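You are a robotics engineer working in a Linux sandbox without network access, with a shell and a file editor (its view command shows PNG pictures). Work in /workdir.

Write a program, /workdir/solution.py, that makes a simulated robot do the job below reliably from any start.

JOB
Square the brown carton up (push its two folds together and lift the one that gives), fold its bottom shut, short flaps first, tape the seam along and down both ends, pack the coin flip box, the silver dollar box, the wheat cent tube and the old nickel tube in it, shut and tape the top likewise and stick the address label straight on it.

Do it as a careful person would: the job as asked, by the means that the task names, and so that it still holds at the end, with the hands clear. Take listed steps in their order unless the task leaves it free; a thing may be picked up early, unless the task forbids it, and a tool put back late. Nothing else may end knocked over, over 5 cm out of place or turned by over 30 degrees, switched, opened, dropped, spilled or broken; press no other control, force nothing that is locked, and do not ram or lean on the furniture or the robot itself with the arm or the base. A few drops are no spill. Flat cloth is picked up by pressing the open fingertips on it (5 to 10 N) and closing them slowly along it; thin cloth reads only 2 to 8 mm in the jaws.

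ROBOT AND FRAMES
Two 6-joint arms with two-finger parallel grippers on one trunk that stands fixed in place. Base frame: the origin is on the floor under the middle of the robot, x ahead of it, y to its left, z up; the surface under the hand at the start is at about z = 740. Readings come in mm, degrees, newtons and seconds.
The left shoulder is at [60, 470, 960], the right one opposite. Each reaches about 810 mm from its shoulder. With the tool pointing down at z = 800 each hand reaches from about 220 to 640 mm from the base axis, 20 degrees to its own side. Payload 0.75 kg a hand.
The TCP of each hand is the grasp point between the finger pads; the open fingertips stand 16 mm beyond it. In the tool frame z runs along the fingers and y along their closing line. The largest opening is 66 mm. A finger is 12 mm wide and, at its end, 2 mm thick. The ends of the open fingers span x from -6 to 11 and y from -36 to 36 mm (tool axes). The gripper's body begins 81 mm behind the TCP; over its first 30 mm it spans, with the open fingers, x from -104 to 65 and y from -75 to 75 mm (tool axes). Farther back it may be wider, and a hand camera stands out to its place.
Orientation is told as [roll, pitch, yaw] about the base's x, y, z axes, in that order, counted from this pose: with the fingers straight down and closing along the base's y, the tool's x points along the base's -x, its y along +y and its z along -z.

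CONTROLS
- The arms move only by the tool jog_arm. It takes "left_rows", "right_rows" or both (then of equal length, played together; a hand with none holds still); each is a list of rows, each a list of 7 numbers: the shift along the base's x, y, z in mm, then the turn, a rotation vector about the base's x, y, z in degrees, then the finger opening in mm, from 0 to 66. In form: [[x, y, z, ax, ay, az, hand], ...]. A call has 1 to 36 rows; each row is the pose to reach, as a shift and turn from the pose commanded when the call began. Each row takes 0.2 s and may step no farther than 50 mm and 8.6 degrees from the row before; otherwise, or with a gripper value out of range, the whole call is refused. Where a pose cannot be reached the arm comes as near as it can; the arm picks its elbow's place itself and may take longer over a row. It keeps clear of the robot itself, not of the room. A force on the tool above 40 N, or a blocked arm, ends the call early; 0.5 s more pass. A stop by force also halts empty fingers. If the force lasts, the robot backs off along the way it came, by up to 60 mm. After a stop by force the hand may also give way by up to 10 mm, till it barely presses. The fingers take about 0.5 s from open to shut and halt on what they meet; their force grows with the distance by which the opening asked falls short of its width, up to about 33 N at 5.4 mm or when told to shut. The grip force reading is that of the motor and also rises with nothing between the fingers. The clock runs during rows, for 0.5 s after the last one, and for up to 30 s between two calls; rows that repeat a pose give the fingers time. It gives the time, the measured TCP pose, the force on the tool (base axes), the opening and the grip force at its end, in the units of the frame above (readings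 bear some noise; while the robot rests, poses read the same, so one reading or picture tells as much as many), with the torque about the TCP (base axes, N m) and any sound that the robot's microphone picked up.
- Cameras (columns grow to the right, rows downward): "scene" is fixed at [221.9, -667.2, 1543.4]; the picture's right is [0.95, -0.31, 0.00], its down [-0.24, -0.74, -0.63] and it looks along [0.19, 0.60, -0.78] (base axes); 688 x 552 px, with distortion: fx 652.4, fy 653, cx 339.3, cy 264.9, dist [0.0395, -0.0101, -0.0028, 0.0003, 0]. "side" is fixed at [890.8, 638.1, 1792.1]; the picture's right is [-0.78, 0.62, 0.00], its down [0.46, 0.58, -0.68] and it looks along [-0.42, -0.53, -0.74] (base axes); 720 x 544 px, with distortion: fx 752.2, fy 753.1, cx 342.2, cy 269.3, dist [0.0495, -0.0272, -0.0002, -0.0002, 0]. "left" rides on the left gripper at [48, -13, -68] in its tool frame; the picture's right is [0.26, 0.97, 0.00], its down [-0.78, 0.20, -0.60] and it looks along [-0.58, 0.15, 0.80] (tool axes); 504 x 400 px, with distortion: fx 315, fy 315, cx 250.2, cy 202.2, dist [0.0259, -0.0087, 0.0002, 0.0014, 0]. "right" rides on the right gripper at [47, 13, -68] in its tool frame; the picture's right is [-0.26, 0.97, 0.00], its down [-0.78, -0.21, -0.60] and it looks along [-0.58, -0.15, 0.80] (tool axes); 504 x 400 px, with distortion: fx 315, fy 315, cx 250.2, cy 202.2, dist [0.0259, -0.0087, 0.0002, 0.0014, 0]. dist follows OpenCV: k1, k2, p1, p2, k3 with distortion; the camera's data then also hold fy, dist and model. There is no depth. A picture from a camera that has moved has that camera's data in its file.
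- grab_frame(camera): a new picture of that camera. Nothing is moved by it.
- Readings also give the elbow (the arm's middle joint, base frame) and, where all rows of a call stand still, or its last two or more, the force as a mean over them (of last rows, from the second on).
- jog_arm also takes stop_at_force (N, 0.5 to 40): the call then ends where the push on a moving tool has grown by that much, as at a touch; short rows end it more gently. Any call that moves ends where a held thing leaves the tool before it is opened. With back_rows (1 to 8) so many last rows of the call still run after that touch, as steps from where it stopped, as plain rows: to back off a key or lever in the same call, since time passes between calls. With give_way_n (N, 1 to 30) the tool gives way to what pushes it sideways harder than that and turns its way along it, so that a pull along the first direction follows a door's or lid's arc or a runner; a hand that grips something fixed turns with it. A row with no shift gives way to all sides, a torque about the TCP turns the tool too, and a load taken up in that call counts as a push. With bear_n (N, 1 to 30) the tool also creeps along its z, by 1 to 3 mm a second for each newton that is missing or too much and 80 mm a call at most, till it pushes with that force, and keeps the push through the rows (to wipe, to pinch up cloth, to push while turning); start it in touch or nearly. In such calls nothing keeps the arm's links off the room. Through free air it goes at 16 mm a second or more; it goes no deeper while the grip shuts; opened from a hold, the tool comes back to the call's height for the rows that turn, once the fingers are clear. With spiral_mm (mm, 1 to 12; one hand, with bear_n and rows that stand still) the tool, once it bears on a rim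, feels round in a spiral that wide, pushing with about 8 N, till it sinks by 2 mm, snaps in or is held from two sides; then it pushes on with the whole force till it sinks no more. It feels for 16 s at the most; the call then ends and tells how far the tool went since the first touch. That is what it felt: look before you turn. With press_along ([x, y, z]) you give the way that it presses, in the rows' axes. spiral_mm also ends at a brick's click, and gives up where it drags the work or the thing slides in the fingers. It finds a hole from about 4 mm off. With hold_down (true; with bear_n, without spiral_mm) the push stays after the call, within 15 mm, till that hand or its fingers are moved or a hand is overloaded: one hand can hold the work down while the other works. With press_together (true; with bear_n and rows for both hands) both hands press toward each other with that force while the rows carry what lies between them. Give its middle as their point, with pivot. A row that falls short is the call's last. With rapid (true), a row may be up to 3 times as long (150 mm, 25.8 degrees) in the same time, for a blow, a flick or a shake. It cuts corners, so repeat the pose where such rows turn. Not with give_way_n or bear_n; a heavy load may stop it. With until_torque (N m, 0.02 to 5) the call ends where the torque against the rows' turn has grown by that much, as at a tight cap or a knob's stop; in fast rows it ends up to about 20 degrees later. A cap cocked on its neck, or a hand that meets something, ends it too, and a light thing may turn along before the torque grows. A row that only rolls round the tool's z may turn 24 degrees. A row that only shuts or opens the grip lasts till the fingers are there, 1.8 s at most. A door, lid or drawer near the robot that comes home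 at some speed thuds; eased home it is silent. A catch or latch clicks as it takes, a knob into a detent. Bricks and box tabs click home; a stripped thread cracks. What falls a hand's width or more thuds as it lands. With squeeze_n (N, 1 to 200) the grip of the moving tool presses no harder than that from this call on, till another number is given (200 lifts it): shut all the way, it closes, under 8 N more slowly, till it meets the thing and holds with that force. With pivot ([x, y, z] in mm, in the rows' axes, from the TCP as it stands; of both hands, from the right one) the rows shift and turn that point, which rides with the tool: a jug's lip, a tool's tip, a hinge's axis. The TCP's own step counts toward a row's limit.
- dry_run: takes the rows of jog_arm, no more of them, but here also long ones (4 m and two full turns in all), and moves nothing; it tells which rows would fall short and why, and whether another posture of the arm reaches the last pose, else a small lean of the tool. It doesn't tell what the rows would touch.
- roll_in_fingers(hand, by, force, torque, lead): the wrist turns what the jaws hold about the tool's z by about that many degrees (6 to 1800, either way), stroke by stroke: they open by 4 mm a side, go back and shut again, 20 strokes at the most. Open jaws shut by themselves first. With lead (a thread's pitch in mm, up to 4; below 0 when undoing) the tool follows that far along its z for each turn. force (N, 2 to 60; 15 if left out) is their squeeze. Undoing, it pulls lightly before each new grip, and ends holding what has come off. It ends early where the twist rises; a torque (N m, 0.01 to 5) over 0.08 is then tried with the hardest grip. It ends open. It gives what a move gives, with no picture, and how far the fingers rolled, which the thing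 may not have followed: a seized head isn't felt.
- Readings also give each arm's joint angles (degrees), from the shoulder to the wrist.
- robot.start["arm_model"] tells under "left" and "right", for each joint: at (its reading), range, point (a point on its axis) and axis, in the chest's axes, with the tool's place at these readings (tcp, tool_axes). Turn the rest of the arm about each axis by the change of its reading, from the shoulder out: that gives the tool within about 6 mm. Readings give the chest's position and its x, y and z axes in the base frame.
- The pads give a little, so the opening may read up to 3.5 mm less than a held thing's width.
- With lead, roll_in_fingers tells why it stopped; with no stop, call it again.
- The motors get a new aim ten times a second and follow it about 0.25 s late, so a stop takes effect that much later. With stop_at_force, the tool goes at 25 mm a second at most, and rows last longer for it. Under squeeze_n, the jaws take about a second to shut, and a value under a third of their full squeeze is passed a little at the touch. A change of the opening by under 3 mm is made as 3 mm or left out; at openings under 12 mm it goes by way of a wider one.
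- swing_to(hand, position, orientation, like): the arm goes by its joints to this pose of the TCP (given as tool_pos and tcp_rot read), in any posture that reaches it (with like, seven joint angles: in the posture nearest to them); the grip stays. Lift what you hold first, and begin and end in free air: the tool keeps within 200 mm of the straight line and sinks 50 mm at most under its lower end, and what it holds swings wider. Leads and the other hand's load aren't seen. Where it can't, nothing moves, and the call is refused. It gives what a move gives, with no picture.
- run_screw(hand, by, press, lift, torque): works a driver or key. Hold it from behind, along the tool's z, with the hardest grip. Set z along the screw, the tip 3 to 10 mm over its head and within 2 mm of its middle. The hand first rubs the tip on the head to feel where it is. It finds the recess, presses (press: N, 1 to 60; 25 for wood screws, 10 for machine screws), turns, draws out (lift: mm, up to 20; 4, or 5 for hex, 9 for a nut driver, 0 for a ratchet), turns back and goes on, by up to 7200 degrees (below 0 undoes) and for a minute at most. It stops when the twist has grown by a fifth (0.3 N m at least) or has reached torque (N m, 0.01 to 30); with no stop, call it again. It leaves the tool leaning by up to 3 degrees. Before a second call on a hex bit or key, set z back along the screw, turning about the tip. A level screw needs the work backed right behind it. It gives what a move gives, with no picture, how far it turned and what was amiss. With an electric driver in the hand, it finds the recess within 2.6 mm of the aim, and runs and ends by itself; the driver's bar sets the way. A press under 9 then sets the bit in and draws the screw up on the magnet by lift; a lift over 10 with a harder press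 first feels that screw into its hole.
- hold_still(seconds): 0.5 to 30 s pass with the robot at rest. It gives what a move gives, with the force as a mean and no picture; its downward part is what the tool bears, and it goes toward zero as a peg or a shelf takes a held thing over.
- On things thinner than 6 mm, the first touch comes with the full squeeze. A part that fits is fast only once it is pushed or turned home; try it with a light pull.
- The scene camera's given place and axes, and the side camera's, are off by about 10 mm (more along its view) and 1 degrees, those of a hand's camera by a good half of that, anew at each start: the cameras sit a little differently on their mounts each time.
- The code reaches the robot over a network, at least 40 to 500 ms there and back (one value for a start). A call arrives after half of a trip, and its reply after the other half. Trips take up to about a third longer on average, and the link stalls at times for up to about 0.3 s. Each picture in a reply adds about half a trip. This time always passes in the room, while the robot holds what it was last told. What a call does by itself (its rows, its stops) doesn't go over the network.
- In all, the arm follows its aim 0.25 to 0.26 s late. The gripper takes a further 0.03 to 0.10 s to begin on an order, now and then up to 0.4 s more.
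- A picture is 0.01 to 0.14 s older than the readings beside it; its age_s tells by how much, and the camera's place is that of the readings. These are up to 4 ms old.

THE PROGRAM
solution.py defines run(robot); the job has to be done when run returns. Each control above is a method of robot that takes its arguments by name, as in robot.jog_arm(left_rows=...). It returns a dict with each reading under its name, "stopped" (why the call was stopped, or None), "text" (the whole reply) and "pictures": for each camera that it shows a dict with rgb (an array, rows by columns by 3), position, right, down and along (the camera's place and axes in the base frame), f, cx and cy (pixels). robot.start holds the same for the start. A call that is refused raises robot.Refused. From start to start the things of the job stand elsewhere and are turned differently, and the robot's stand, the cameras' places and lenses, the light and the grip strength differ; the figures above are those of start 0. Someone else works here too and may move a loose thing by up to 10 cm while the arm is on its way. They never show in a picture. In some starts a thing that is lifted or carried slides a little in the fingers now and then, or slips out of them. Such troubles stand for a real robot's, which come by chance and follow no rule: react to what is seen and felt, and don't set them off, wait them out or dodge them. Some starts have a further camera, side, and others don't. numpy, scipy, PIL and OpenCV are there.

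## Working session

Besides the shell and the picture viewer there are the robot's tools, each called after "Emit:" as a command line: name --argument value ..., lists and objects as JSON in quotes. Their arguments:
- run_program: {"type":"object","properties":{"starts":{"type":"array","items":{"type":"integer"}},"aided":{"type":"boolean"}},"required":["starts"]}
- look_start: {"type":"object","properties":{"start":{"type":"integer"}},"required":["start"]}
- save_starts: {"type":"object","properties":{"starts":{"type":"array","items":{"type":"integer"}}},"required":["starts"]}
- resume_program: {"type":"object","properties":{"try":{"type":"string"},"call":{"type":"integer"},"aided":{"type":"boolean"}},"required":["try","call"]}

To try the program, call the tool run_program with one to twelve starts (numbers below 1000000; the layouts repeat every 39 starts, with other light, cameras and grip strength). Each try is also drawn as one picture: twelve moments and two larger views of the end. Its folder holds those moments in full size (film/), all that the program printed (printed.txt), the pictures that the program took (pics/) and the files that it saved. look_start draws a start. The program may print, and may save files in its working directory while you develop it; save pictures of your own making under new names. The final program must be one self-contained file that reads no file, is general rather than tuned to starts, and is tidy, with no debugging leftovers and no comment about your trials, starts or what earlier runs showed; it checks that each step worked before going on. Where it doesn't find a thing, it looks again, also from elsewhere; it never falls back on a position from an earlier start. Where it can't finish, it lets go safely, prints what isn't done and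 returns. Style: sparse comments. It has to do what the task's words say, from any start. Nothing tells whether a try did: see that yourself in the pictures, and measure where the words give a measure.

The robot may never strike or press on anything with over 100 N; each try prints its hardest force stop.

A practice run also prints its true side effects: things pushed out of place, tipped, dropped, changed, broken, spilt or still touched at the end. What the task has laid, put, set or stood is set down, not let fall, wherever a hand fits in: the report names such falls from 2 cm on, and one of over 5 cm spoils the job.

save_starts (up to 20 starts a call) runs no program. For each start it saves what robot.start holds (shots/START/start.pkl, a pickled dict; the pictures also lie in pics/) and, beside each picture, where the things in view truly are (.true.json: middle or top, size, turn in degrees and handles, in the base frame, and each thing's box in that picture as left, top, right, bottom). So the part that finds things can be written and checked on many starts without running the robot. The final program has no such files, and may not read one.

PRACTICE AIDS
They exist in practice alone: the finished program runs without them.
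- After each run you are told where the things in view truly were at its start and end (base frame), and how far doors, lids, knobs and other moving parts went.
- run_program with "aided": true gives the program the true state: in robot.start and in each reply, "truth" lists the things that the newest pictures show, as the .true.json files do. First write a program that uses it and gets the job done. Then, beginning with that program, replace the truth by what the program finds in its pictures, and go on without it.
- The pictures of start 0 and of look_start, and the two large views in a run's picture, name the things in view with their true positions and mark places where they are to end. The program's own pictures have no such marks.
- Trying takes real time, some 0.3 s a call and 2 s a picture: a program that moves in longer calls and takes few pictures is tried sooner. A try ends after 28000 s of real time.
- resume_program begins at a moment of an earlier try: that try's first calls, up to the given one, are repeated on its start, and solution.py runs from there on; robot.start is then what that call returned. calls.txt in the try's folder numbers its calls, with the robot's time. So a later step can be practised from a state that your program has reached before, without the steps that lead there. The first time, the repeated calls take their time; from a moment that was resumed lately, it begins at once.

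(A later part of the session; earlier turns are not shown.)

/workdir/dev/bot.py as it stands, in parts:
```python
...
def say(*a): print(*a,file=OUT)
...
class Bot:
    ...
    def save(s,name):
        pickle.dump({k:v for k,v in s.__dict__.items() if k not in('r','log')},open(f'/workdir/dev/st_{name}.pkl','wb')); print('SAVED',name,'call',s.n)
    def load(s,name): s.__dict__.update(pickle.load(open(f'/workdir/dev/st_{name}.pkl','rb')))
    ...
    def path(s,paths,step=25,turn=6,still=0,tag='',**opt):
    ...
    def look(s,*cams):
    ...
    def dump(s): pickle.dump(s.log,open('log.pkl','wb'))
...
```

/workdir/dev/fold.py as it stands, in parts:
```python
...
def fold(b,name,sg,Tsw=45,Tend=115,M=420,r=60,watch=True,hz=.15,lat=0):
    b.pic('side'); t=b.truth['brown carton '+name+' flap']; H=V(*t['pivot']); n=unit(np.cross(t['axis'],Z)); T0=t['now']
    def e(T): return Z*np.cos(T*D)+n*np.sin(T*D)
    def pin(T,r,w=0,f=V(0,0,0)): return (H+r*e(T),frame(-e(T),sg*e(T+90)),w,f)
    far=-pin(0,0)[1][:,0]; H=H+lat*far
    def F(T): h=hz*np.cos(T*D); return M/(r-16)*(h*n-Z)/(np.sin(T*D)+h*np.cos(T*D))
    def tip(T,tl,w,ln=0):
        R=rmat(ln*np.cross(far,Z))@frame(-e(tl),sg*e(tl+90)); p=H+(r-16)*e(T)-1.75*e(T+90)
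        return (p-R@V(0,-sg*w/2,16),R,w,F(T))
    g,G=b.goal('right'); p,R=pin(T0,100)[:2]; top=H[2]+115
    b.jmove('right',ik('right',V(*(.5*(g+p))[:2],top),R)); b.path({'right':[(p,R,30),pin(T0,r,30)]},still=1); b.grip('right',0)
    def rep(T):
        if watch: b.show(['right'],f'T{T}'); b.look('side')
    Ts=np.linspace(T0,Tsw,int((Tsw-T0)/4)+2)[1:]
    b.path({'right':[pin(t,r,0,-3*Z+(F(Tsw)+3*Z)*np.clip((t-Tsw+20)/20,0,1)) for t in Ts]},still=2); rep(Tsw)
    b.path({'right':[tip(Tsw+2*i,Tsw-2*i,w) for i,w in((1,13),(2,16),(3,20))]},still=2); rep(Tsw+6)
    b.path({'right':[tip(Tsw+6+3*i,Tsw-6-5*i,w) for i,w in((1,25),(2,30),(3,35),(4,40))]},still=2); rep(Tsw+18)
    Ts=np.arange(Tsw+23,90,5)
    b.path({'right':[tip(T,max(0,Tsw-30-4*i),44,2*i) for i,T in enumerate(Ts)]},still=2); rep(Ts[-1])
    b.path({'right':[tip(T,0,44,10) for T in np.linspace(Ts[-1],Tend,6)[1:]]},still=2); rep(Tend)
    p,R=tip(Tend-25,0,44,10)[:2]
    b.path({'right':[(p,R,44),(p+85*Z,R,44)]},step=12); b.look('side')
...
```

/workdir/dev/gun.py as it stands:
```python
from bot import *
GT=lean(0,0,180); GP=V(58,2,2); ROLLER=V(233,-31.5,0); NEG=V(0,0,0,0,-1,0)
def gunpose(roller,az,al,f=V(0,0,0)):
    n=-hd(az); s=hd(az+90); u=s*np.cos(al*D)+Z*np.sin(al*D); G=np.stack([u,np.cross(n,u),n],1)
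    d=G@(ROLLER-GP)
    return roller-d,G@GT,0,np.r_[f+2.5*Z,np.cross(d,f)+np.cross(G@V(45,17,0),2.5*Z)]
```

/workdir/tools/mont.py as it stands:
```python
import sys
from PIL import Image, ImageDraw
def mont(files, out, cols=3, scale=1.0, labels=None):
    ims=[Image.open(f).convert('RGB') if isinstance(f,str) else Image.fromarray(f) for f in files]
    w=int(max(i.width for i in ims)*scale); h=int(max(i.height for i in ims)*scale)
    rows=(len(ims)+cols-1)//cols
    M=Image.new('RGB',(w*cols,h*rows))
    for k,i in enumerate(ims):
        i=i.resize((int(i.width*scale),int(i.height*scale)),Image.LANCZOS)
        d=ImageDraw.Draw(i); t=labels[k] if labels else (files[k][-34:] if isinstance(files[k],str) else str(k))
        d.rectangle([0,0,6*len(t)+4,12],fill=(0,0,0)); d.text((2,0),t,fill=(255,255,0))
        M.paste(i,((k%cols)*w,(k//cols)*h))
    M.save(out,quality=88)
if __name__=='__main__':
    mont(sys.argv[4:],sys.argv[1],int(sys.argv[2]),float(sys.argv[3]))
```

```bash
cd /workdir; for r in 027 029 030 038 041 042 047 049 050 053 055; do echo "=== $r"; cat runs/${r}_start0/solution.py; done
```

```text
=== 027
import sys; sys.path.insert(0,'/workdir/dev')
from bot import *
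def run(robot):
    b=Bot(robot,0); b.verbose=False
    c=V(442,-169,740); a=hd(-93.6); L=c-110*a; Rf=c+260*a
    def th():
        b.pic('side'); t=b.truth
        return t['brown carton left wall']['now'],t['brown carton']['centre'],t['brown carton']['tilt']
    TIP=V(-5,0,16)
    def tp(p,R,f=V(0,0,0)): return (p-R@TIP,R,0,f)
    def tip(h): p,R=b.pose(h); return p+R@TIP
    def e(T): return a*np.cos(T*D)+Z*np.sin(T*D)
    RR=lean(86.4,20)
    R0=lean(86.4,0); b.swing('right',Rf+15*a+150*Z,R0); b.path({'right':[(Rf+15*a+30*Z,R0,66),(Rf+15*a+18*Z,R0),(Rf-40*a+18*Z,R0),(Rf-30*a+40*Z,R0)]},step=15,still=1)
    c=V(446,-120,740)-V(10,0,0); L=c-110*a; Rf=c+260*a; RL=lean(-80,18)
    b.swing('left',*tp(L-10*a+120*Z,RL)[:2])
    b.path({'left':[tp(L-8*a+20*Z,RL),tp(L-8*a+5*Z,RL)],'right':[tp(Rf+12*a+20*Z,RR),tp(Rf+12*a+6*Z,RR)]},still=1)
    b.path({'left':[tp(L-8*a+3*Z,RL,-7*Z)],'right':[tp(Rf+12*a+3*Z,RR,-5*Z)]},still=2)
    z0=tip('right')[2]-4.1; gl=b.goal('left'); C=Rf+(z0-740+8)*Z
    b.path({'left':[(*gl,0,-7*Z)],'right':[tp(C+12*a+2*Z,RR),tp(C+4*a,RR),tp(C-10*a,RR,-2*a)]},still=1,step=5); C=tip('right'); B=C-150*e(2)
    b.path({'left':[(*gl,0,10*a-8*Z)],'right':[tp(C,RR,-15*a),tp(B+150*e(12),RR,-15*a)]},still=1,step=8)
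    b.path({'left':[(*gl,0,.5*F*a-8*Z) for F in(11,7,4,3)],'right':[tp(B+150*e(T),lean(86.4,20-T/4),-F*a) for T,F in((20,11),(30,7),(45,4),(55,3))]},still=1,step=12); say(th()); b.save('s')
    A=tip('left'); B2=A+220*a
    for ph,ps,tl in((0,55,18),(-6,58,22),(-13,62,27),(-18,72,35),(-20,80,42),(-20,88,48)):
        A=B2-220*e(ph); C=B+150*e(ps); d=unit(C-A)
        b.path({'left':[tp(A,lean(-85,tl),2.5*d+.4*Z)],'right':[tp(C,lean(86.4,20-ps/3.5),-2.5*d)]},still=1,step=12); say(ps-ph,th(),tip('left')-A,tip('right')-C)
    b.pic('scene'); b.call('hold_still',seconds=2); b.save('t')
    b.path({'left':[tp(B2-220*e(-10),lean(-85,40),2*a),tp(B2-220*e(-2),lean(-85,38),1*a)],'right':[tp(B+150*e(82),lean(86.4,0),-2*a),tp(B+150*e(78),lean(86.4,0),-1*a)]},still=1,step=10); say(th())
    b.path({'left':[tp(B2-235*a+10*Z,lean(-85,38)),tp(B2-260*a+100*Z,lean(-85,38))],'right':[tp(B+150*e(78)+10*a+15*Z,lean(86.4,0)),tp(B+150*e(78)+30*a+50*Z,lean(86.4,0))]},still=1,step=15); say(th())
    b.call('hold_still',seconds=10); say(th()); b.pic('scene'); b.save('c')
    b.dump()
=== 029
import sys; sys.path.insert(0,'/workdir/dev')
from bot import *
def run(robot):
    b=Bot(robot,0); b.load('t'); b.last=robot.start; a=hd(-92.5)
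    def th():
        b.pic('side'); t=b.truth
        return t['brown carton left wall']['now'],t['brown carton']['centre'],t['brown carton']['tilt']
    TIP=V(-5,0,16)
    def tp(p,R,f=V(0,0,0)): return (p-R@TIP,R,0,f)
    def tip(h): p,R=b.pose(h); return p+R@TIP
    def e(T): return a*np.cos(T*D)+Z*np.sin(T*D)
    B=tip('right')-150*e(88.5); B2=tip('left')+220*e(-20)
    for ph,ps,tl in((-30,88,50),(-40,88,52),(-50,88,52),(-35,88,50),(-20,86,48),(-10,82,42)):
        A=B2-220*e(ph); C=B+150*e(ps); d=unit(C-A)
        b.path({'left':[tp(A,lean(-85,tl),2.5*d+.4*Z)],'right':[tp(C,lean(86.4,-5),-2.5*d)]},still=1,step=12); say(ps-ph,th(),tip('left')-A,tip('right')-C)
    b.path({'left':[tp(B2-220*e(-2),lean(-85,38),1*a)],'right':[tp(B+150*e(78),lean(86.4,0),-1*a)]},still=1,step=10); say(th())
    b.path({'left':[tp(B2-235*a+10*Z,lean(-85,38)),tp(B2-260*a+100*Z,lean(-85,38))],'right':[tp(B+150*e(78)+10*a+15*Z,lean(86.4,0)),tp(B+150*e(78)+30*a+50*Z,lean(86.4,0))]},still=1,step=15); say(th())
    b.pic('scene'); b.save('c')
    b.dump()
=== 030
import sys; sys.path.insert(0,'/workdir/dev')
from bot import *
def run(robot):
    b=Bot(robot,0); b.load('c'); b.last=robot.start; b.verbose=True; a=hd(-92); t=np.cross(Z,a)
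    P=V(357,-142,892)-15*t; R=frame(t,-Z)
    say(ik('right',P,R),ik('right',P,frame(t,Z)))
    b.path({'left':[(V(350,300,1050),lean(-40,10))]})
    b.go('right',V(400,-330,1060),w=40); b.jmove('right',ik('right',P-45*t+130*Z,R))
    b.path({'right':[(P-45*t,R,40),(P,R,40)]},still=1); b.look('side'); b.grip('right',0); b.look('side')
    m=hd(-120); G=V(410,-110,964)+75*m; ax=np.cross(Z,t)
    b.path({'right':[(P+60*Z,R,0,.5*Z)]},step=15); b.look('side')
    b.path({'right':[(P+150*Z+30*t,rmat(45*ax)@R,0,.9*Z),(V(450,-175,1030),rmat(90*ax)@R,0,.9*Z),(G+50*Z,rz(-118)@rmat(90*ax)@R,0,.9*Z)]},step=15,turn=4,still=1); b.look('side')
    b.go('right',G,step=8,still=1); b.look('side'); b.grip('right',40); b.rel('right',(0,0,80)); b.look('side','scene','right')
    for k,v in b.truth.items():
        if 'flap' in k or 'wall' in k: say(k[13:],v['centre'],v['pivot'],v['axis'],v['now'],k in b.seen)
    b.save('d'); b.dump()
=== 038
import sys; sys.path.insert(0,'/workdir/dev')
from fold import *
def run(robot):
    b=Bot(robot,0); b.load('g1'); b.last=robot.start; b.verbose=False
    fold(b,'left bottom',1,lat=15)
    fold(b,'right bottom',-1,lat=15)
    b.pic('scene'); b.save('h'); b.dump()
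=== 041
import sys; sys.path.insert(0,'/workdir/dev')
from fold import *
def run(robot):
    b=Bot(robot,0); b.load('h'); b.last=robot.start; b.verbose=False
    crease(b,'right bottom',-1)
    crease(b,'left bottom',1)
    b.go('right',V(370,-250,1050)); C,e,th=boxframe(b); b.save('i')
    if os.getcwd()=='/tmp': C,e=V(432,-112,912),hd(147)
    longs(b,C,e); b.pic('scene')
    b.save('j'); b.dump()
=== 042
import sys; sys.path.insert(0,'/workdir/dev')
from fold import *
def run(robot):
    b=Bot(robot,0); b.load('i'); b.last=robot.start; b.verbose=False
    C,e=V(432,-106,912),hd(146); m=np.cross(Z,e); G=frame(-Z,m); P=C+75*m+55*Z
    b.path({'right':[(P+70*Z,G,40),(P,G,40)]}); b.grip('right',0)
    C,e=V(425,-160,912),hd(122); m=np.cross(Z,e); G2=frame(-Z,m); P2=C+75*m+55*Z
    b.path({'right':[(P+10*Z,G,0,.9*Z),(P2+10*Z,G2,0,.9*Z),(P2,G2,0)]},step=10,turn=4,still=1); b.grip('right',40); b.path({'right':[(P2+80*Z,G2),(V(340,-300,1060),G2)]})
    if os.getcwd()!='/tmp': C,e,th=boxframe(b)
    long1(b,C,e)
    if os.getcwd()!='/tmp': C,e,th=boxframe(b)
    longL(b,C,e,tilt=50); b.pic('scene')
    b.save('j'); b.dump()
=== 047
import sys; sys.path.insert(0,'/workdir/dev')
from gun import *
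def run(robot):
    b=Bot(robot,0); b.load('j'); b.last=robot.start; b.verbose=False
    C=V(423,-155.5,914); e=hd(122); a=32
    R=rz(16)@GT; p=V(379,-621,769)+rz(16)@GP
    b.jmove('right',ik('right',p+250*Z,R)); b.path({'right':[(p+50*Z,R,50),(p,R)]},still=2); b.show(['right']); b.settle('right'); b.grip('right',0); b.look('side','right')
    b.path({'right':[(p+3*Z,R,0,3*Z),(p+300*Z,R,0,3*Z)]},step=20); b.look('side','right')
    def G(s,z,al,f=V(0,0,0)): return gunpose(C+s*e+z*Z,a,al,f)
    b.jmove('right',V(-15,-25,115,-30,15,110)); b.pic('side'); b.swingq('right',V(-15,-25,115,-30,-15,110)); say(b.q('right'))
    b.jmove('right',ik('right',*G(-200,40,-55)[:2],NEG)); b.show(['right']); say(b.q('right'))
    b.path({'right':[G(-160,-50,-55)]},still=2); b.show(['right']); b.look('side','scene','right'); b.save('k')
    b.dump()
=== 049
import sys; sys.path.insert(0,'/workdir/dev')
from gun import *
def run(robot):
    b=Bot(robot,0); b.load('k'); b.last=robot.start; b.verbose=False
    e=hd(122); a=32; C=V(423,-155.5,914)
    def G(s,z,al,f=V(0,0,0)): return gunpose(C+s*e+z*Z,a,al,f)
    def st(P,*cams):
        b.path({'right':P},step=6,turn=3,still=2); p,R=b.pose('right'); r=p+R@GT.T@(ROLLER-GP)-C
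        say('roller',V(r@e,r@hd(a),r[2]),'F',V(b.F('right')@e,b.F('right')[2]),'re',rvec(R@b.goal('right')[1].T)); cams and b.look(*cams)
    for f in(0,3,6): st([G(-126,-50,-55,f*e)])
    st([G(-126,-15,-55,6*e),G(-126,0,-55,4*e+2*Z)],'scene')
    st([G(-126,12,-55,2*e+2*Z),G(-124,26,-58),G(-106,26,-65)],'side')
    for f in(0,3,6): st([G(-106,14,-65,-f*Z)])
    st([G(-60,14,-68,-6*Z+2*e)],'side')
    st([G(20,14,-70,-6*Z+2*e)],'side','scene','left')
    b.save('l'); b.dump()
=== 050
import sys; sys.path.insert(0,'/workdir/dev')
from gun import *
TIP=V(-5,0,16)
def run(robot):
    b=Bot(robot,0); b.load('l'); b.last=robot.start; b.verbose=False
    e=hd(122); a=32; C=V(423,-155.5,914)
    def G(s,z,al,f=V(0,0,0)): return gunpose(C+s*e+z*Z,a,al,f)
    def st(P,*cams):
        b.path({'right':P},step=6,turn=3,still=2); p,R=b.pose('right'); r=p+R@GT.T@(ROLLER-GP)-C
        say('roller',V(r@e,r@hd(a),r[2]),'F',V(b.F('right')@e,b.F('right')[2]),'re',rvec(R@b.goal('right')[1].T)); cams and b.look(*cams)
    p,R=b.goal('left'); R2=lean(262,55); T=C+55*e+58*hd(a)-R2@V(7,0,16)
    b.path({'left':[(p,R,50),(p+25*Z+15*e,R,30),(T+35*Z+20*e,R2,20),(T+10*Z,R2,20),(T,R2,20,-18*Z)]},step=12,still=2); b.show(['left']); b.look('side','scene')
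    st([G(60,14,-85,-6*Z),G(100,14,-105,-6*Z)],'side')
    st([G(108,14,-110,-5*Z),G(118,16,-115,-2*Z),G(132,12,-125),G(132,-5,-135)],'side','scene'); b.save('m')
    for f in(0,3,6): st([G(126,-8,-135,-f*e)])
    st([G(126,-55,-135,-6*e)],'side','scene'); b.save('n')
    for al in(-125,-115,-105): st([G(126+(al+135)*.2,-55,al,-6*e)],'side')
    st([G(160,-55,-115)],'side','scene')
    b.dump()
=== 053
import sys; sys.path.insert(0,'/workdir/dev')
from gun import *
TIP=V(-5,0,16)
def run(robot):
    b=Bot(robot,0); b.load('n'); b.last=robot.start; b.verbose=False
    e=hd(122); a=32; C=V(423,-155.5,914)
    def G(s,z,al,f=V(0,0,0)): return gunpose(C+s*e+z*Z,a,al,f)
    b.path({'right':[G(128,-55,-128,-4*e),G(170,-50,-130),G(190,10,-120),G(160,70,-100),G(-60,70,-70)]},step=12)
    p,R=b.goal('left'); b.path({'left':[(p,R,20),(p+40*Z,R,20),(p+V(-40,150,120),R,0)]})
    b.jmove('right',V(-15,-25,115,-30,-15,110)); b.swingq('right',V(-15,-25,115,-30,15,110))
    R=rz(16)@GT; p=V(379,-621,769)+rz(16)@V(53,0,2)
    b.jmove('right',ik('right',p+200*Z,R)); b.path({'right':[(p+20*Z,R,0,2.5*Z),(p,R,0)]},still=2); b.show(['right']); b.go('right',w=50,still=3); b.rel('right',(0,0,200)); b.look('side'); b.grip('right',0)
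    b.save('o')
    C=V(425,-156,0); m=hd(a); Rs={'left':lean(272,60),'right':lean(87,60)}
    def P(h,x,z,f=10,gap=0,up=.45): o=e*SIDE[h]; return (C+x*m+(740+z)*Z+(112+gap)*o-Rs[h]@TIP,Rs[h],0,-f*o+up*Z)
    def both(pts,**k):
        b.path({h:[P(h,*x) for x in pts] for h in SIDE},still=2,**k)
        say(*[V(*(b.pose(h)[0]+b.pose(h)[1]@TIP-C-740*Z)@np.stack([e,m,Z],1)) for h in SIDE],*[V(*b.F(h)@np.stack([e,m,Z],1)) for h in SIDE]); b.look('side')
    for h in SIDE: b.jmove(h,ik(h,P(h,0,220,0,40)[0],Rs[h]))
    both([(0,114,0,30)]); both([(0,114,0,0),(0,114,10)],step=10)
    both([(0,128),(-110,128),(-110,113)],step=12)
    def arc(x0,r0,z0,ts): return [(x0+r0-r0*np.cos(t*D)+z0*np.sin(t*D),z0*np.cos(t*D)+r0*np.sin(t*D)-3) for t in ts]
    for ts in(range(5,31,5),range(35,61,5),range(65,91,5)): both(arc(-110,77,114,ts),step=12)
    both([(81,88),(-75,88),(-75,75)],step=12)
    for ts in(range(5,31,5),range(35,61,5),range(65,91,5)): both(arc(-75,60,77,ts),step=12)
    both([(62,75),(0,75),(0,58)],step=12); both([(0,58,0,0),(0,58,0,30),(0,200,0,50)])
    b.save('p'); b.dump()
=== 055
import sys; sys.path.insert(0,'/workdir/dev')
from gun import *
TIP=V(-5,0,16)
def run(robot):
    b=Bot(robot,0); b.load('o'); b.last=robot.start; b.verbose=False
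    e=hd(122); a=32
    C=V(425,-156,0); m=hd(a); Rs={'left':lean(272,60),'right':lean(87,60)}
    def P(h,x,z,f=13,gap=0,up=.45): o=e*SIDE[h]; return (C+x*m+(740+z)*Z+(112+gap)*o-Rs[h]@TIP,Rs[h],0,-f*o+up*Z)
    def both(pts,**k):
        b.path({h:[P(h,*x) for x in pts] for h in SIDE},still=2,**k)
        say(*[V(*(b.pose(h)[0]+b.pose(h)[1]@TIP-C-740*Z)@np.stack([e,m,Z],1)) for h in SIDE],*[V(*b.F(h)@np.stack([e,m,Z],1)) for h in SIDE]); b.look('side')
    for h in SIDE: b.jmove(h,ik(h,P(h,-35,220,0,40)[0],Rs[h]))
    both([(-35,95,0,30),(-35,95,0,0),(-35,95)],step=10)
    both([(-70,135)],step=8); both([(-90,160)],step=8); both([(-95,170)],step=8)
    def arc(x0,ts): return [(x0+137*np.sin(t*D),137*np.cos(t*D)-3) for t in ts]
    for ts in(range(-5,16,5),range(20,36,5),range(40,56,5)): both(arc(-85,ts),step=10)
    both([(37,72)],step=12); both([(37,72,0,0),(37,72,0,30),(37,200,0,50)])
    b.save('p'); b.dump()
```

```bash
cd /workdir; cat tools/show.py tools/crop.py tools/ba.py; ls runs/059_start0 runs/059_start0/pics | head -60; cat shots/0/pics/000_scene.true.json | head -c 3000
```

```text
import sys,glob,os; sys.path.insert(0,'/workdir/tools')
from mont import mont
run=sorted(glob.glob('/workdir/runs/*'),key=os.path.getmtime)[-1] if len(sys.argv)<5 else glob.glob('/workdir/runs/'+sys.argv[4]+'*')[0]
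f=[x for x in sorted(glob.glob(run+'/pics/*.png')) if not os.path.basename(x).startswith('000')]
os.path.exists('/workdir/v/a.jpg') and os.remove('/workdir/v/a.jpg')
sel=sys.argv[3] if len(sys.argv)>3 else ':'
if ':' in sel: f=eval('f['+sel+']')
else: f=[f[int(i)] for i in sel.split(',') if -len(f)<=int(i)<len(f)]
if f: mont(f,'/workdir/v/a.jpg',int(sys.argv[1]),float(sys.argv[2]),[os.path.basename(x) for x in f])
print(run)
if len(sys.argv)<5 and os.path.exists(run+'/out.txt'): print(open(run+'/out.txt').read())
import sys,glob,os,cv2,numpy as np
# crop.py cam x0 y0 x1 y1 scale cols [slice] [run]
cam=sys.argv[1]; x0,y0,x1,y1=map(int,sys.argv[2:6]); sc=float(sys.argv[6]); cols=int(sys.argv[7])
run=sorted(glob.glob('/workdir/runs/*'),key=os.path.getmtime)[-1] if len(sys.argv)<10 else glob.glob('/workdir/runs/'+sys.argv[9]+'*')[0]
os.path.exists('/workdir/v/a.jpg') and os.remove('/workdir/v/a.jpg')
f=[x for x in sorted(glob.glob(run+f'/pics/*_{cam}.png'),key=lambda x:int(os.path.basename(x).split('_')[0])) if not os.path.basename(x).startswith('000')]
sel=sys.argv[8] if len(sys.argv)>8 else ':'
f=eval('f['+sel+']') if ':' in sel else [f[int(i)] for i in sel.split(',') if -len(f)<=int(i)<len(f)]
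ims=[]
for x in f:
    im=cv2.resize(cv2.imread(x)[y0:y1,x0:x1],None,fx=sc,fy=sc,interpolation=cv2.INTER_CUBIC if sc>1 else cv2.INTER_AREA); cv2.putText(im,os.path.basename(x)[:-4],(2,12),0,.45,(0,255,255),1); ims.append(im)
while len(ims)%cols: ims.append(ims[0]*0)
cv2.imwrite('/workdir/v/a.jpg',np.vstack([np.hstack(ims[i:i+cols]) for i in range(0,len(ims),cols)]))
import sys,pickle; sys.path[:0]=['/workdir/dev','/workdir/tools']
import cv2, numpy as np
from kin import *
from scipy.optimize import least_squares
from scipy.sparse import lil_matrix
np.set_printoptions(precision=2,suppress=True,linewidth=170)
def norm(c,uv):
    K=np.array([[c['f'],0,c['cx']],[0,c['fy'],c['cy']],[0,0,1]])
    return cv2.undistortPoints(uv.reshape(-1,1,2).astype(float),K,np.array(c['dist'])).reshape(-1,2)
def camR(c):
    u,_,v=np.linalg.svd(np.stack([c['right'],c['down'],c['along']],1)); return u@v
def tracks(run):
    L=[e for e in pickle.load(open(run+'/log.pkl','rb')) if e['kind']=='pic']
    masks={}
    for h in SIDE:
        g=np.stack([e['pic']['rgb'].mean(2) for e in L if e['cam']==h])
        m=(np.percentile(g,70,axis=0)<95).astype(np.uint8); masks[h]=(1-cv2.dilate(m,np.ones((11,11))))*255
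    sift=cv2.SIFT_create(1500,contrastThreshold=.015)
    for e in L:
        g=cv2.cvtColor(e['pic']['rgb'],cv2.COLOR_RGB2GRAY)
        k,d=sift.detectAndCompute(g,masks.get(e['cam']))
        uv=np.array([x.pt for x in k])-.25; e['n']=norm(e['pic'],uv); d=np.sqrt(d/d.sum(1,keepdims=True)); e['d']=d; e['uv']=uv
    par={}
    def find(a):
        while par.setdefault(a,a)!=a: a=par[a]
        return a
    for i,a in enumerate(L):
        for j,b in enumerate(L[:i]):
            S=a['d']@b['d'].T; o=np.argsort(-S,1)[:,:2]; r=np.arange(len(S))
            d1=np.sqrt(np.maximum(2-2*S[r,o[:,0]],0)); d2=np.sqrt(np.maximum(2-2*S[r,o[:,1]],0))
            ok=(d1<.75*d2)&(S.argmax(0)[o[:,0]]==r)
            ia,ib=r[ok],o[ok,0]
            if len(ia)<15: continue
            E,m=cv2.findEssentialMat(a['n'][ia],b['n'][ib],np.eye(3),cv2.RANSAC,.999,1.2/315)
            if m is None or m.sum()<14: continue
            for x,y in zip(ia[m[:,0]>0],ib[m[:,0]>0]): par[find((i,x))]=find((j,y))
    G={}
    for a in par: G.setdefault(find(a),[]).append(a)
    T=[t for t in G.values() if len(t)>=3 and len({i for i,_ in t})==len(t)]
    return L,T
def tri(C,Rs,ci,pi,xy,NP):
    d=np.einsum('nij,nj->ni',Rs[ci],np.c_[xy,np.ones(len(xy))]); d/=np.linalg.norm(d,axis=1)[:,None]
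    M=np.eye(3)-d[:,:,None]*d[:,None,:]; A=np.zeros((NP,3,3)); b=np.zeros((NP,3))
    np.add.at(A,pi,M); np.add.at(b,pi,np.einsum('nij,nj->ni',M,C[ci]))
    return np.linalg.solve(A+1e-7*np.eye(3),b[...,None])[...,0]
def solve(L,T):
    C0=np.array([e['pic']['position'] for e in L]); R0=np.array([camR(e['pic']) for e in L]); F=np.array([e['pic']['f'] for e in L])
    ci=np.array([i for t in T for i,_ in t]); pi=np.array([k for k,t in enumerate(T) for _ in t]); xy=np.array([L[i]['n'][x] for t in T for i,x in t])
    C,Rs=C0.copy(),R0.copy(); N=len(L); NP=len(T); X=tri(C,Rs,ci,pi,xy,NP)
    good=(np.abs(X-V(500,-100,800))<V(600,800,250)).all(1); w0=good[pi]*1.
    for it in range(40):
        d=X[pi]-C[ci]; y=np.einsum('nji,nj->ni',Rs[ci],d); y[:,2]=np.maximum(y[:,2],30)
        r=(y[:,:2]/y[:,2:]-xy)*F[ci,None]; e=np.linalg.norm(r,axis=1); sc=max(.7,30*.7**it)
        w=w0/(1+(e/sc)**2)/.25
        Jy=np.zeros((len(ci),2,3)); Jy[:,0,0]=Jy[:,1,1]=1/y[:,2]; Jy[:,:,2]=-y[:,:2]/y[:,2:]**2; Jy*=F[ci,None,None]
        JX=np.einsum('nab,ncb->nac',Jy,Rs[ci]); JR=np.cross(JX,d[:,None,:])*D; JC=np.concatenate([-JX,JR],2)
        U=np.zeros((N,6,6)); Vv=np.zeros((NP,3,3))+1e-4*np.eye(3); W=np.zeros((N,6,NP,3)); gc=np.zeros((N,6)); gx=np.zeros((NP,3))
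        np.add.at(U,ci,w[:,None,None]*np.einsum('nai,naj->nij',JC,JC)); np.add.at(Vv,pi,w[:,None,None]*np.einsum('nai,naj->nij',JX,JX))
        W[ci,:,pi,:]=w[:,None,None]*np.einsum('nai,naj->nij',JC,JX)
        np.add.at(gc,ci,w[:,None]*np.einsum('nai,na->ni',JC,r)); np.add.at(gx,pi,w[:,None]*np.einsum('nai,na->ni',JX,r))
        pr=1/V(15,15,15,4,4,4)**2; dev=np.c_[C-C0,Rot.from_matrix(Rs@R0.transpose(0,2,1)).as_rotvec(degrees=True)]
        Vi=np.linalg.inv(Vv); Wf=W.reshape(N*6,NP,3); Y=np.einsum('api,pij->apj',Wf,Vi).reshape(N*6,-1)
        S=-Y@Wf.reshape(N*6,-1).T
        for i in range(N): S[6*i:6*i+6,6*i:6*i+6]+=U[i]+np.diag(pr)
        dc=-np.linalg.solve(S,(gc+pr*dev).ravel()-Y@gx.ravel())
        dx=-np.einsum('pij,pj->pi',Vi,gx+np.einsum('api,a->pi',Wf,dc)); dc=dc.reshape(N,6)
        C+=dc[:,:3]; Rs=Rot.from_rotvec(dc[:,3:],degrees=True).as_matrix()@Rs; X+=np.clip(dx,-30,30)
    inl=(e<1.5)&(w0>0); cnt=np.bincount(ci[inl],minlength=N)
    print('obs',len(e),'inl',inl.sum(),'rms',np.sqrt((e[inl]**2).mean()),'cnt',cnt)
    return C,Rs,X,cnt,np.bincount(pi[inl],minlength=NP),S
if __name__=='__main__':
    for run in sys.argv[1:]:
        L,T=tracks(run); C,Rs,X,cnt,pc,S=solve(L,T)
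        out=[dict(cam=e['cam'],C=C[i],R=Rs[i],cnt=cnt[i],C0=e['pic']['position'],R0=camR(e['pic']),last=e['last'],cmd=e['cmd']) for i,e in enumerate(L)]
        pickle.dump((out,X[pc>=3],S),open(run+'/ba.pkl','wb'))
runs/059_start0:
calls.txt
film
film.png
log.pkl
out.txt
pics
printed.txt
solution.py

runs/059_start0/pics:
318_side.json
318_side.png
335_side.json
335_side.png
340_side.json
340_side.png
341_scene.json
341_scene.png
355_side.json
355_side.png
359_side.json
359_side.png
360_scene.json
360_scene.png
374_side.json
374_side.png
378_side.json
378_side.png
379_scene.json
379_scene.png
393_side.json
393_side.png
397_side.json
397_side.png
398_scene.json
398_scene.png
{"time_s": 0.0, "things": [{"name": "brown carton", "centre": [442.0, -169.0, 742.0], "size": [220.0, 96.0, 4.0], "yaw": -94.0, "tilt": 0, "foot_top_z": [740.0, 743.0]}, {"name": "coin flip box", "centre": [390.0, 138.0, 768.0], "size": [70.0, 54.0, 40.0], "yaw": -101.0, "tilt": 0, "foot_top_z": [748.0, 788.0], "box": [270, 153, 305, 199]}, {"name": "brown carton inside", "top": [400.0, -166.0, 818.0], "size": [208.0, 138.0], "yaw": -94.0}, {"name": "silver dollar box", "centre": [300.0, 156.0, 761.0], "size": [54.0, 54.0, 26.0], "yaw": -101.0, "tilt": 0, "foot_top_z": [748.0, 774.0], "box": [215, 165, 249, 201]}, {"name": "wheat cent tube", "centre": [376.0, 288.0, 762.0], "size": [28.0, 85.0, 28.0], "yaw": -101.0, "tilt": 0, "foot_top_z": [748.0, 776.0], "box": [233, 115, 265, 138]}, {"name": "old nickel tube", "centre": [364.0, 229.0, 762.0], "size": [28.0, 85.0, 28.0], "yaw": -101.0, "tilt": 0, "foot_top_z": [748.0, 776.0], "box": [233, 137, 259, 160]}, {"name": "address label", "centre": [564.0, 96.0, 815.0], "size": [76.0, 114.0, 0.0], "yaw": -111.0, "tilt": 0, "foot_top_z": [814.0, 816.0], "box":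 [358, 132, 428, 164]}, {"name": "goods board", "centre": [360.0, 207.0, 744.0], "size": [220.0, 170.0, 8.0], "yaw": -101.0, "tilt": 0, "foot_top_z": [740.0, 748.0], "box": [211, 124, 313, 214]}, {"name": "brown carton left bottom flap", "centre": [362.0, -129.0, 748.0], "handles": [[331.0, -151.0, 749.0]], "moves": "turns", "axis": [-0.06, -1.0, 0.03], "pivot": [400.0, -131.0, 748.0], "now": 0.0, "shut_open": [90.0, 0.0], "box": [282, 267, 355, 355]}, {"name": "brown carton front bottom flap", "centre": [356.0, -164.0, 742.0], "handles": [[328.0, -126.0, 742.0]], "moves": "turns", "axis": [0.06, 1.0, 0.0], "pivot": [394.0, -166.0, 742.0], "now": 0.0, "shut_open": [90.0, 0.0], "box": [280, 279, 353, 403]}, {"name": "brown carton left wall", "centre": [444.0, -134.0, 748.0], "moves": "turns", "axis": [-1.0, 0.06, 0.0], "pivot": [440.0, -209.0, 749.0], "now": 2.0, "shut_open": [90.0, 0.0], "box": [329, 254, 416, 344]}, {"name": "brown carton back bottom flap", "centre": [347.0, -313.0, 751.0], "handles": [[315.0, -347.0, 751.0]], "moves": "turns", "axis": [-0.06, -1.0, 0.0], "pivot": [385.0, -316.0, 751.0], "now": 0.0, "shut_open": [90.0, 0.0], "box": [301, 346, 402, 512]}, {"name": "brown carton back wall", "centre": [433.0, -319.0, 751.0], "moves": "turns", "axis": [-1.0, 0.06, 0.0], "pivot": [426.0, -428.0, 749.0], "now": 178.0, "shut_open": [90.0, 0.0], "box": [353, 329, 481, 499]}, {"name": "label feeder", "centre": [588.0, 87.0, 777.0], "size": [120.0, 118.0, 75.0], "yaw": -111.0, "tilt": 0, "foot_top_z": [740.0, 815.0], "box": [373, 124, 447, 205]}, {"name": "brown carton left top flap", "centre": [526.0, -139.0, 748.0], "handles": [[556.0, -141.0, 748.0]], "moves": "turns", "axis": [0.06, 1.0, -0.03], "pivot": [488.0, -137.0, 748.0], "now": 0.0, "shut_open": [90.0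, 0.0], "box": [385, 245, 466, 329]}, {"name": "brown carton right bottom flap",
```

View /workdir/start0/pics/000_scene.png

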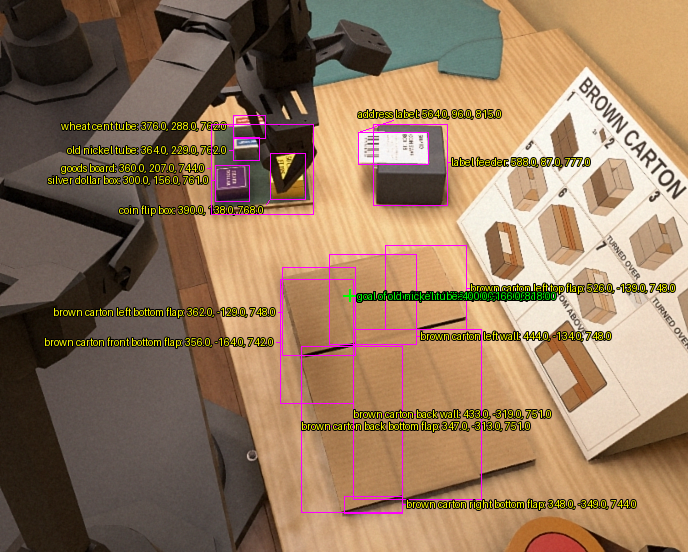

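```bash
cd /workdir; cat tools/lay.py; python3 - <<'E'
import json,pickle,os
for s in range(39):
    T={}
    for c in('side','scene','left','right'):
        f=f'shots/{s}/pics/000_{c}.true.json'
        if os.path.exists(f):
            for t in json.load(open(f))['things']: T.setdefault(t['name'],t)
    g=lambda n:(' %4d %4d %4d|'%(*T[n]['centre'][:2],T[n]['yaw']) if n in T else ' '*15+'|')
    lf=[n for n in T if 'leaf' in n or 'instr' in n or 'card' in n]
    print('%2d'%s,'S' if os.path.exists(f'shots/{s}/pics/000_side.png') else ' ',*[g(n) for n in('brown carton','goods board','label feeder','red tape gun')],[ (T[n]['centre'][:2],T[n].get('yaw')) for n in lf])
print(sorted(T))
E
```

```text
import json,glob,numpy as np,cv2
def things(s):
    T={}
    for f in glob.glob(f'/workdir/shots/{s}/pics/*.true.json'):
        for t in json.load(open(f))['things']: T[t['name']]=t
    if 'brown carton' not in T and 'brown carton back wall' in T:
        t=T['brown carton back wall']; c=np.array(t['centre']); p=np.array(t['pivot']); a=p-c; a[2]=0; a/=np.linalg.norm(a)
        T['brown carton']=dict(centre=list(c-150*a),yaw=float(np.degrees(np.arctan2(a[1],a[0]))))
    return T
if __name__=='__main__':
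    ims=[]
    for s in range(39):
        T=things(s); im=np.full((170,250,3),255,np.uint8); P=lambda p:(int(110-p[1]/6),int(165-(p[0]-0)/6))
        def rect(c,sx,sy,yaw,col):
            a=np.array([np.cos(np.radians(yaw)),np.sin(np.radians(yaw))]); b=np.array([-a[1],a[0]]); c=np.array(c[:2])
            cv2.polylines(im,[np.array([P(c+a*i*sx/2+b*j*sy/2) for i,j in((1,1),(1,-1),(-1,-1),(-1,1))])],True,col,1,cv2.LINE_AA)
        for y in(470,-470): cv2.circle(im,P((60,y)),100,(220,220,220)); cv2.circle(im,P((60,y)),3,(0,0,0))
        for n,col in(('goods board',(0,140,0)),('label feeder',(0,0,0)),('red tape gun',(0,0,255)),('carton leaflet',(255,0,0))):
            if n in T: t=T[n]; rect(t['centre'],*t['size'][:2],t['yaw'],col)
        t=T['brown carton']; a=np.array([np.cos(np.radians(t['yaw'])),np.sin(np.radians(t['yaw']))]); rect(np.array(t['centre'][:2])+75*a,370,246,t['yaw'],(0,100,180))
        cv2.putText(im,str(s),(2,14),0,.5,(0,0,0)); im[-1]=0; im[:,-1]=0; ims.append(im)
    ims+=[ims[0]*0]*3
    cv2.imwrite('/workdir/v/a.jpg',np.vstack([np.hstack(ims[i:i+6]) for i in range(0,42,6)]))
    print([ (s,things(s)['carton leaflet']['size']) for s in range(39) if 'carton leaflet' in things(s)][:3])
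 0 S   442 -169  -94|   360  207 -101|   588   87 -111|                | []
 1 S   533 -236 -101|                |                |                | []
 2 S   433 -208  -92|   387   80   93|                |                | []
 3 S   476 -214 -110|   359   83   86|                |                | []
 4 S   469 -101  -85|   347  161 -100|   601  164 -109|                | []
 5 S   472 -133  -94|   428  176  -88|   596  167  -85|                | []
 6 S   470  -42  -72|                |                |                | []
 7 S   435 -207 -103|                |                |                | []
 8 S   461 -106  -85|   358  168   81|                |                | []
 9 S   420 -157  -93|   361   61    2|                |                | []
10 S   476  -90  -88|   344  232  -78|   544  208 -104|                | []
11 S   437 -107 -106|                |                |                | []
12 S   535 -149  -98|   449  125  101|                |                | []
13 S   429 -141 -108|   357  129  -99|   543  117  -97|                | []
14 S   419  -78  -97|   368  241    1|                |                | []
15 S   389  -46  -81|                |                |                | []
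16 S   502 -216  -90|   406  109  119|                |                | []
17 S   370 -188 -102|   359  150  -85|   549  111 -119|                | []
18 S   473  -27  -82|   401  252    2|                |                | []
19 S   430 -134 -114|   359  171   96|                |                | []
20 S   447  -16 -120|   369  285 -172|   574  251  -81|                | []
21 S   522 -142 -108|   464  270  -74|                |                | []
22 S   432  -71  -91|   336  292  -88|   597  181 -110|                | []
23 S   499 -215 -107|   420  178 -105|   649   38  -90|                | []
24 S   442 -166  -85|   361  111  109|                |                | []
25 S   395 -117 -105|   336  160  -77|                |                | []
26 S                |   444  194 -103|   647   58  -70|                | []
27 S   494  -34  -99|   404  249   85|   617  261  -77|                | []
28 S   396 -164  -71|   338  189   86|   548   74  -69|                | []
29 S   409 -163  -92|   357  163  101|                |                | []
30 S   449 -133 -122|   365  195  -85|                |                | []
31 S   429  -88  -93|   348  210  -84|   571  166  -81|                | []
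32 S   430 -169 -110|                |                |                | []
33 S   479  -84  -77|   394  144    0|                |                | []
34 S   440  -99  -89|   386  149    2|                |                | []
35 S   451  -81  -84|   353  341   77|   602  202  -99|                | []
36 S   474 -132  -88|                |                |                | []
37 S   375  -90  -81|   394  220   72|                |                | []
38 S   437  -21  -68|   374  323  110|   605  265  -56|                | []
['address label', 'brown carton', 'brown carton back bottom flap', 'brown carton back wall', 'brown carton front bottom flap', 'brown carton front top flap', 'brown carton inside', 'brown carton left bottom flap', 'brown carton left top flap', 'brown carton left wall', 'coin flip box', 'goods board', 'label feeder', 'old nickel tube', 'silver dollar box', 'wheat cent tube']
```

```bash
cd /workdir; ls shots/1/pics shots/6/pics; python3 tools/lay.py
```

```text
shots/1/pics:
000_left.json
000_left.png
000_left.true.json
000_right.json
000_right.png
000_right.true.json
000_scene.json
000_scene.png
000_scene.true.json
000_side.json
000_side.png
000_side.true.json

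shots/6/pics:
000_left.json
000_left.png
000_left.true.json
000_right.json
000_right.png
000_right.true.json
000_scene.json
000_scene.png
000_scene.true.json
000_side.json
000_side.png
000_side.true.json
[]
```

View /workdir/v/a.jpg

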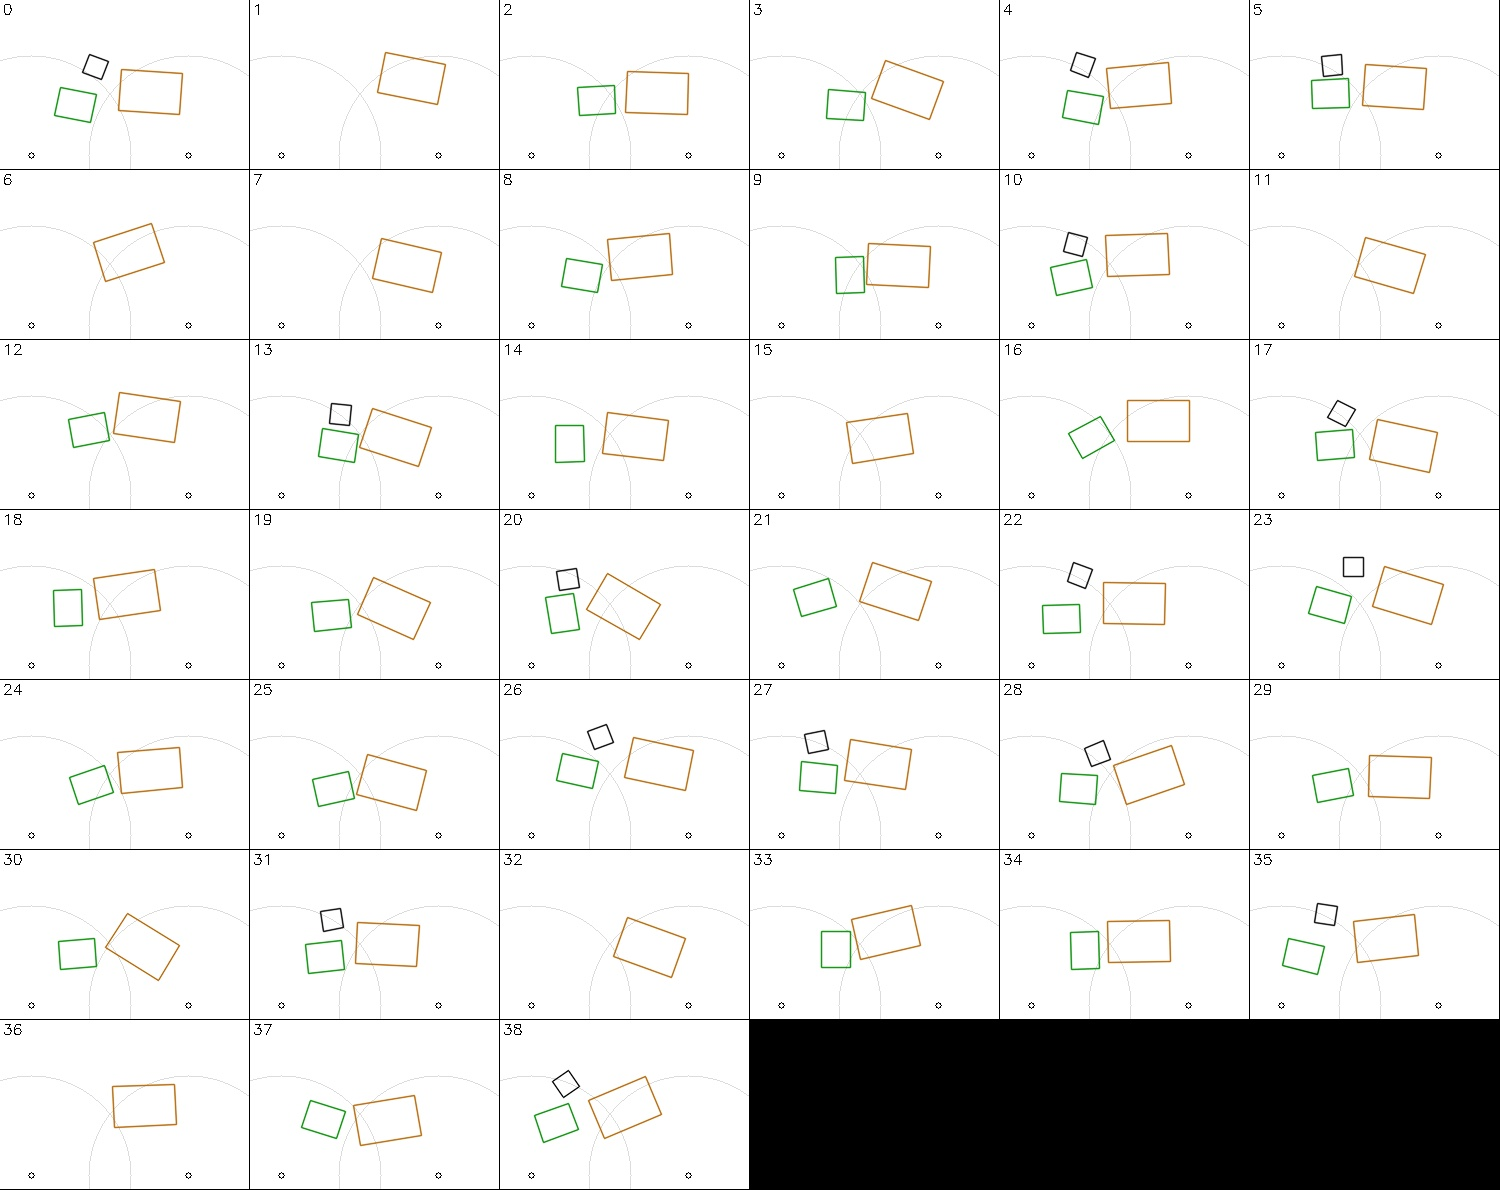

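```bash
cd /workdir; sed -i "s/n=unit(np.cross(t\['axis'\],Z))/n=unit(np.cross(t['axis'],Z)); n=n*np.sign(n@(b.C-H))/" dev/fold.py; grep -c "b.C-H" dev/fold.py
cat > solution.py <<'E'
import sys; sys.path.insert(0,'/workdir/dev')
from fold import *
def run(robot):
    b=Bot(robot,0); b.load('q'); b.last=robot.start; b.verbose=False
    b.C=V(432,-154,838); b.look('side')
    for k,v in b.truth.items():
        if 'top flap' in k: say(k[13:],v['pivot'],v['axis'],v['now'])
    fold(b,'left top',1,lat=15,watch=False)
    fold(b,'right top',-1,lat=15,watch=False)
    b.save('r')
    b.look('side','scene')
    for n in('coin flip box','silver dollar box','wheat cent tube','old nickel tube'): say(b.truth[n]['centre'],b.truth[n]['tilt'])
    b.dump()
E
```

```text
2
```

Emit:
resume_program --try "059_start0" --call 333 --aided true

```text
start 0: the program ran to its end; ended at 612 s after 25 calls; force stops 0; side effects: none; picture: runs/060_start0/film.png
truly, at the start (base frame, mm): brown carton middle [442.0, -169.0, 742.0], turned -94.0 degrees; coin flip box middle [390.0, 138.0, 768.0], turned -101.0 degrees; brown carton inside top [400.0, -166.0, 818.0], turned -94.0 degrees; silver dollar box middle [300.0, 156.0, 761.0], turned -101.0 degrees; wheat cent tube middle [376.0, 288.0, 762.0], turned -101.0 degrees; old nickel tube middle [364.0, 229.0, 762.0], turned -101.0 degrees; address label middle [564.0, 96.0, 815.0], turned -111.0 degrees; goods board middle [360.0, 207.0, 744.0], turned -101.0 degrees; brown carton left bottom flap middle [362.0, -129.0, 748.0], turned to 0.0 degrees (shut 90.0, open 0.0); brown carton front bottom flap middle [356.0, -164.0, 742.0], turned to 0.0 degrees (shut 90.0, open 0.0); brown carton left wall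 middle [444.0, -134.0, 748.0], turned to 2.0 degrees (shut 90.0, open 0.0); brown carton back bottom flap middle [347.0, -313.0, 751.0], turned to 0.0 degrees (shut 90.0, open 0.0); brown carton back wall middle [433.0, -319.0, 751.0], turned to 178.0 degrees (shut 90.0, open 0.0); label feeder middle [588.0, 87.0, 777.0], turned -111.0 degrees; brown carton left top flap middle [526.0, -139.0, 748.0], turned to 0.0 degrees (shut 90.0, open 0.0); brown carton right bottom flap middle [348.0, -349.0, 744.0], turned to -0.0 degrees (shut 90.0, open 0.0)
truly, at the end (base frame, mm): brown carton middle [369.0, -200.0, 790.0], turned 123.0 degrees; coin flip box middle [460.0, -138.0, 763.0], turned 31.0 degrees; silver dollar box middle [461.0, -138.0, 796.0], turned 32.0 degrees; wheat cent tube middle [427.0, -94.0, 761.0], turned -58.0 degrees; old nickel tube middle [482.0, -180.0, 761.0], turned -56.0 degrees; address label middle [564.0, 96.0, 815.0], turned -111.0 degrees; brown carton right top flap middle [391.0, -90.0, 850.0], turned to 65.9 degrees (shut 90.0, open 0.0); brown carton back top flap middle [494.0, -111.0, 876.0], turned to 0.2 degrees (shut 90.0, open 0.0); brown carton front top flap middle [369.0, -200.0, 876.0], turned to -0.4 degrees (shut 90.0, open 0.0); brown carton left top flap middle [473.0, -221.0, 850.0], turned to 65.4 degrees (shut 90.0, open 0.0); brown carton right wall middle [371.0, -62.0, 790.0], turned to 87.4 degrees (shut 90.0, open 0.0); brown carton back wall middle [494.0, -111.0, 790.0], turned to 92.6 degrees (shut 90.0, open 0.0); brown carton right bottom flap middle [393.0, -93.0, 745.0], turned to 89.7 degrees (shut 90.0, open 0.0); brown carton back bottom flap middle [462.0, -131.0, 742.0], turned to 90.0 degrees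 (shut 90.0, open 0.0); brown carton front bottom flap middle [401.0, -179.0, 742.0], turned to 90.0 degrees (shut 90.0, open 0.0); brown carton left wall middle [493.0, -249.0, 790.0], turned to 87.4 degrees (shut 90.0, open 0.0)
truly, parts that move: brown carton left bottom flap turns from 90 (shut) to 0 (open) degrees: 0 at the start, 0 to 90 on the way, 89.7 at the end; brown carton front bottom flap turns from 90 (shut) to 0 (open) degrees: 0 at the start, 0 to 90.3 on the way, 90 at the end; brown carton left wall turns from 90 (shut) to 0 (open) degrees: 2 at the start, 2 to 87.4 on the way, 87.4 at the end; brown carton back bottom flap turns from 90 (shut) to 0 (open) degrees: 0 at the start, 0 to 90.1 on the way, 90 at the end; brown carton back wall turns from 90 (shut) to 0 (open) degrees: 178 at the start, 92.6 to 178 on the way, 92.6 at the end; brown carton left top flap turns from 90 (shut) to 0 (open) degrees: 0 at the start, -0.2 to 125 on the way, 65.4 at the end; brown carton right bottom flap turns from 90 (shut) to 0 (open) degrees: -0 at the start, -0 to 93.3 on the way, 89.7 at the end; brown carton right top flap turns from 90 (shut) to 0 (open) degrees: -0 at the start, -0.6 to 125.8 on the way, 65.9 at the end
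SAVED r call 356
```

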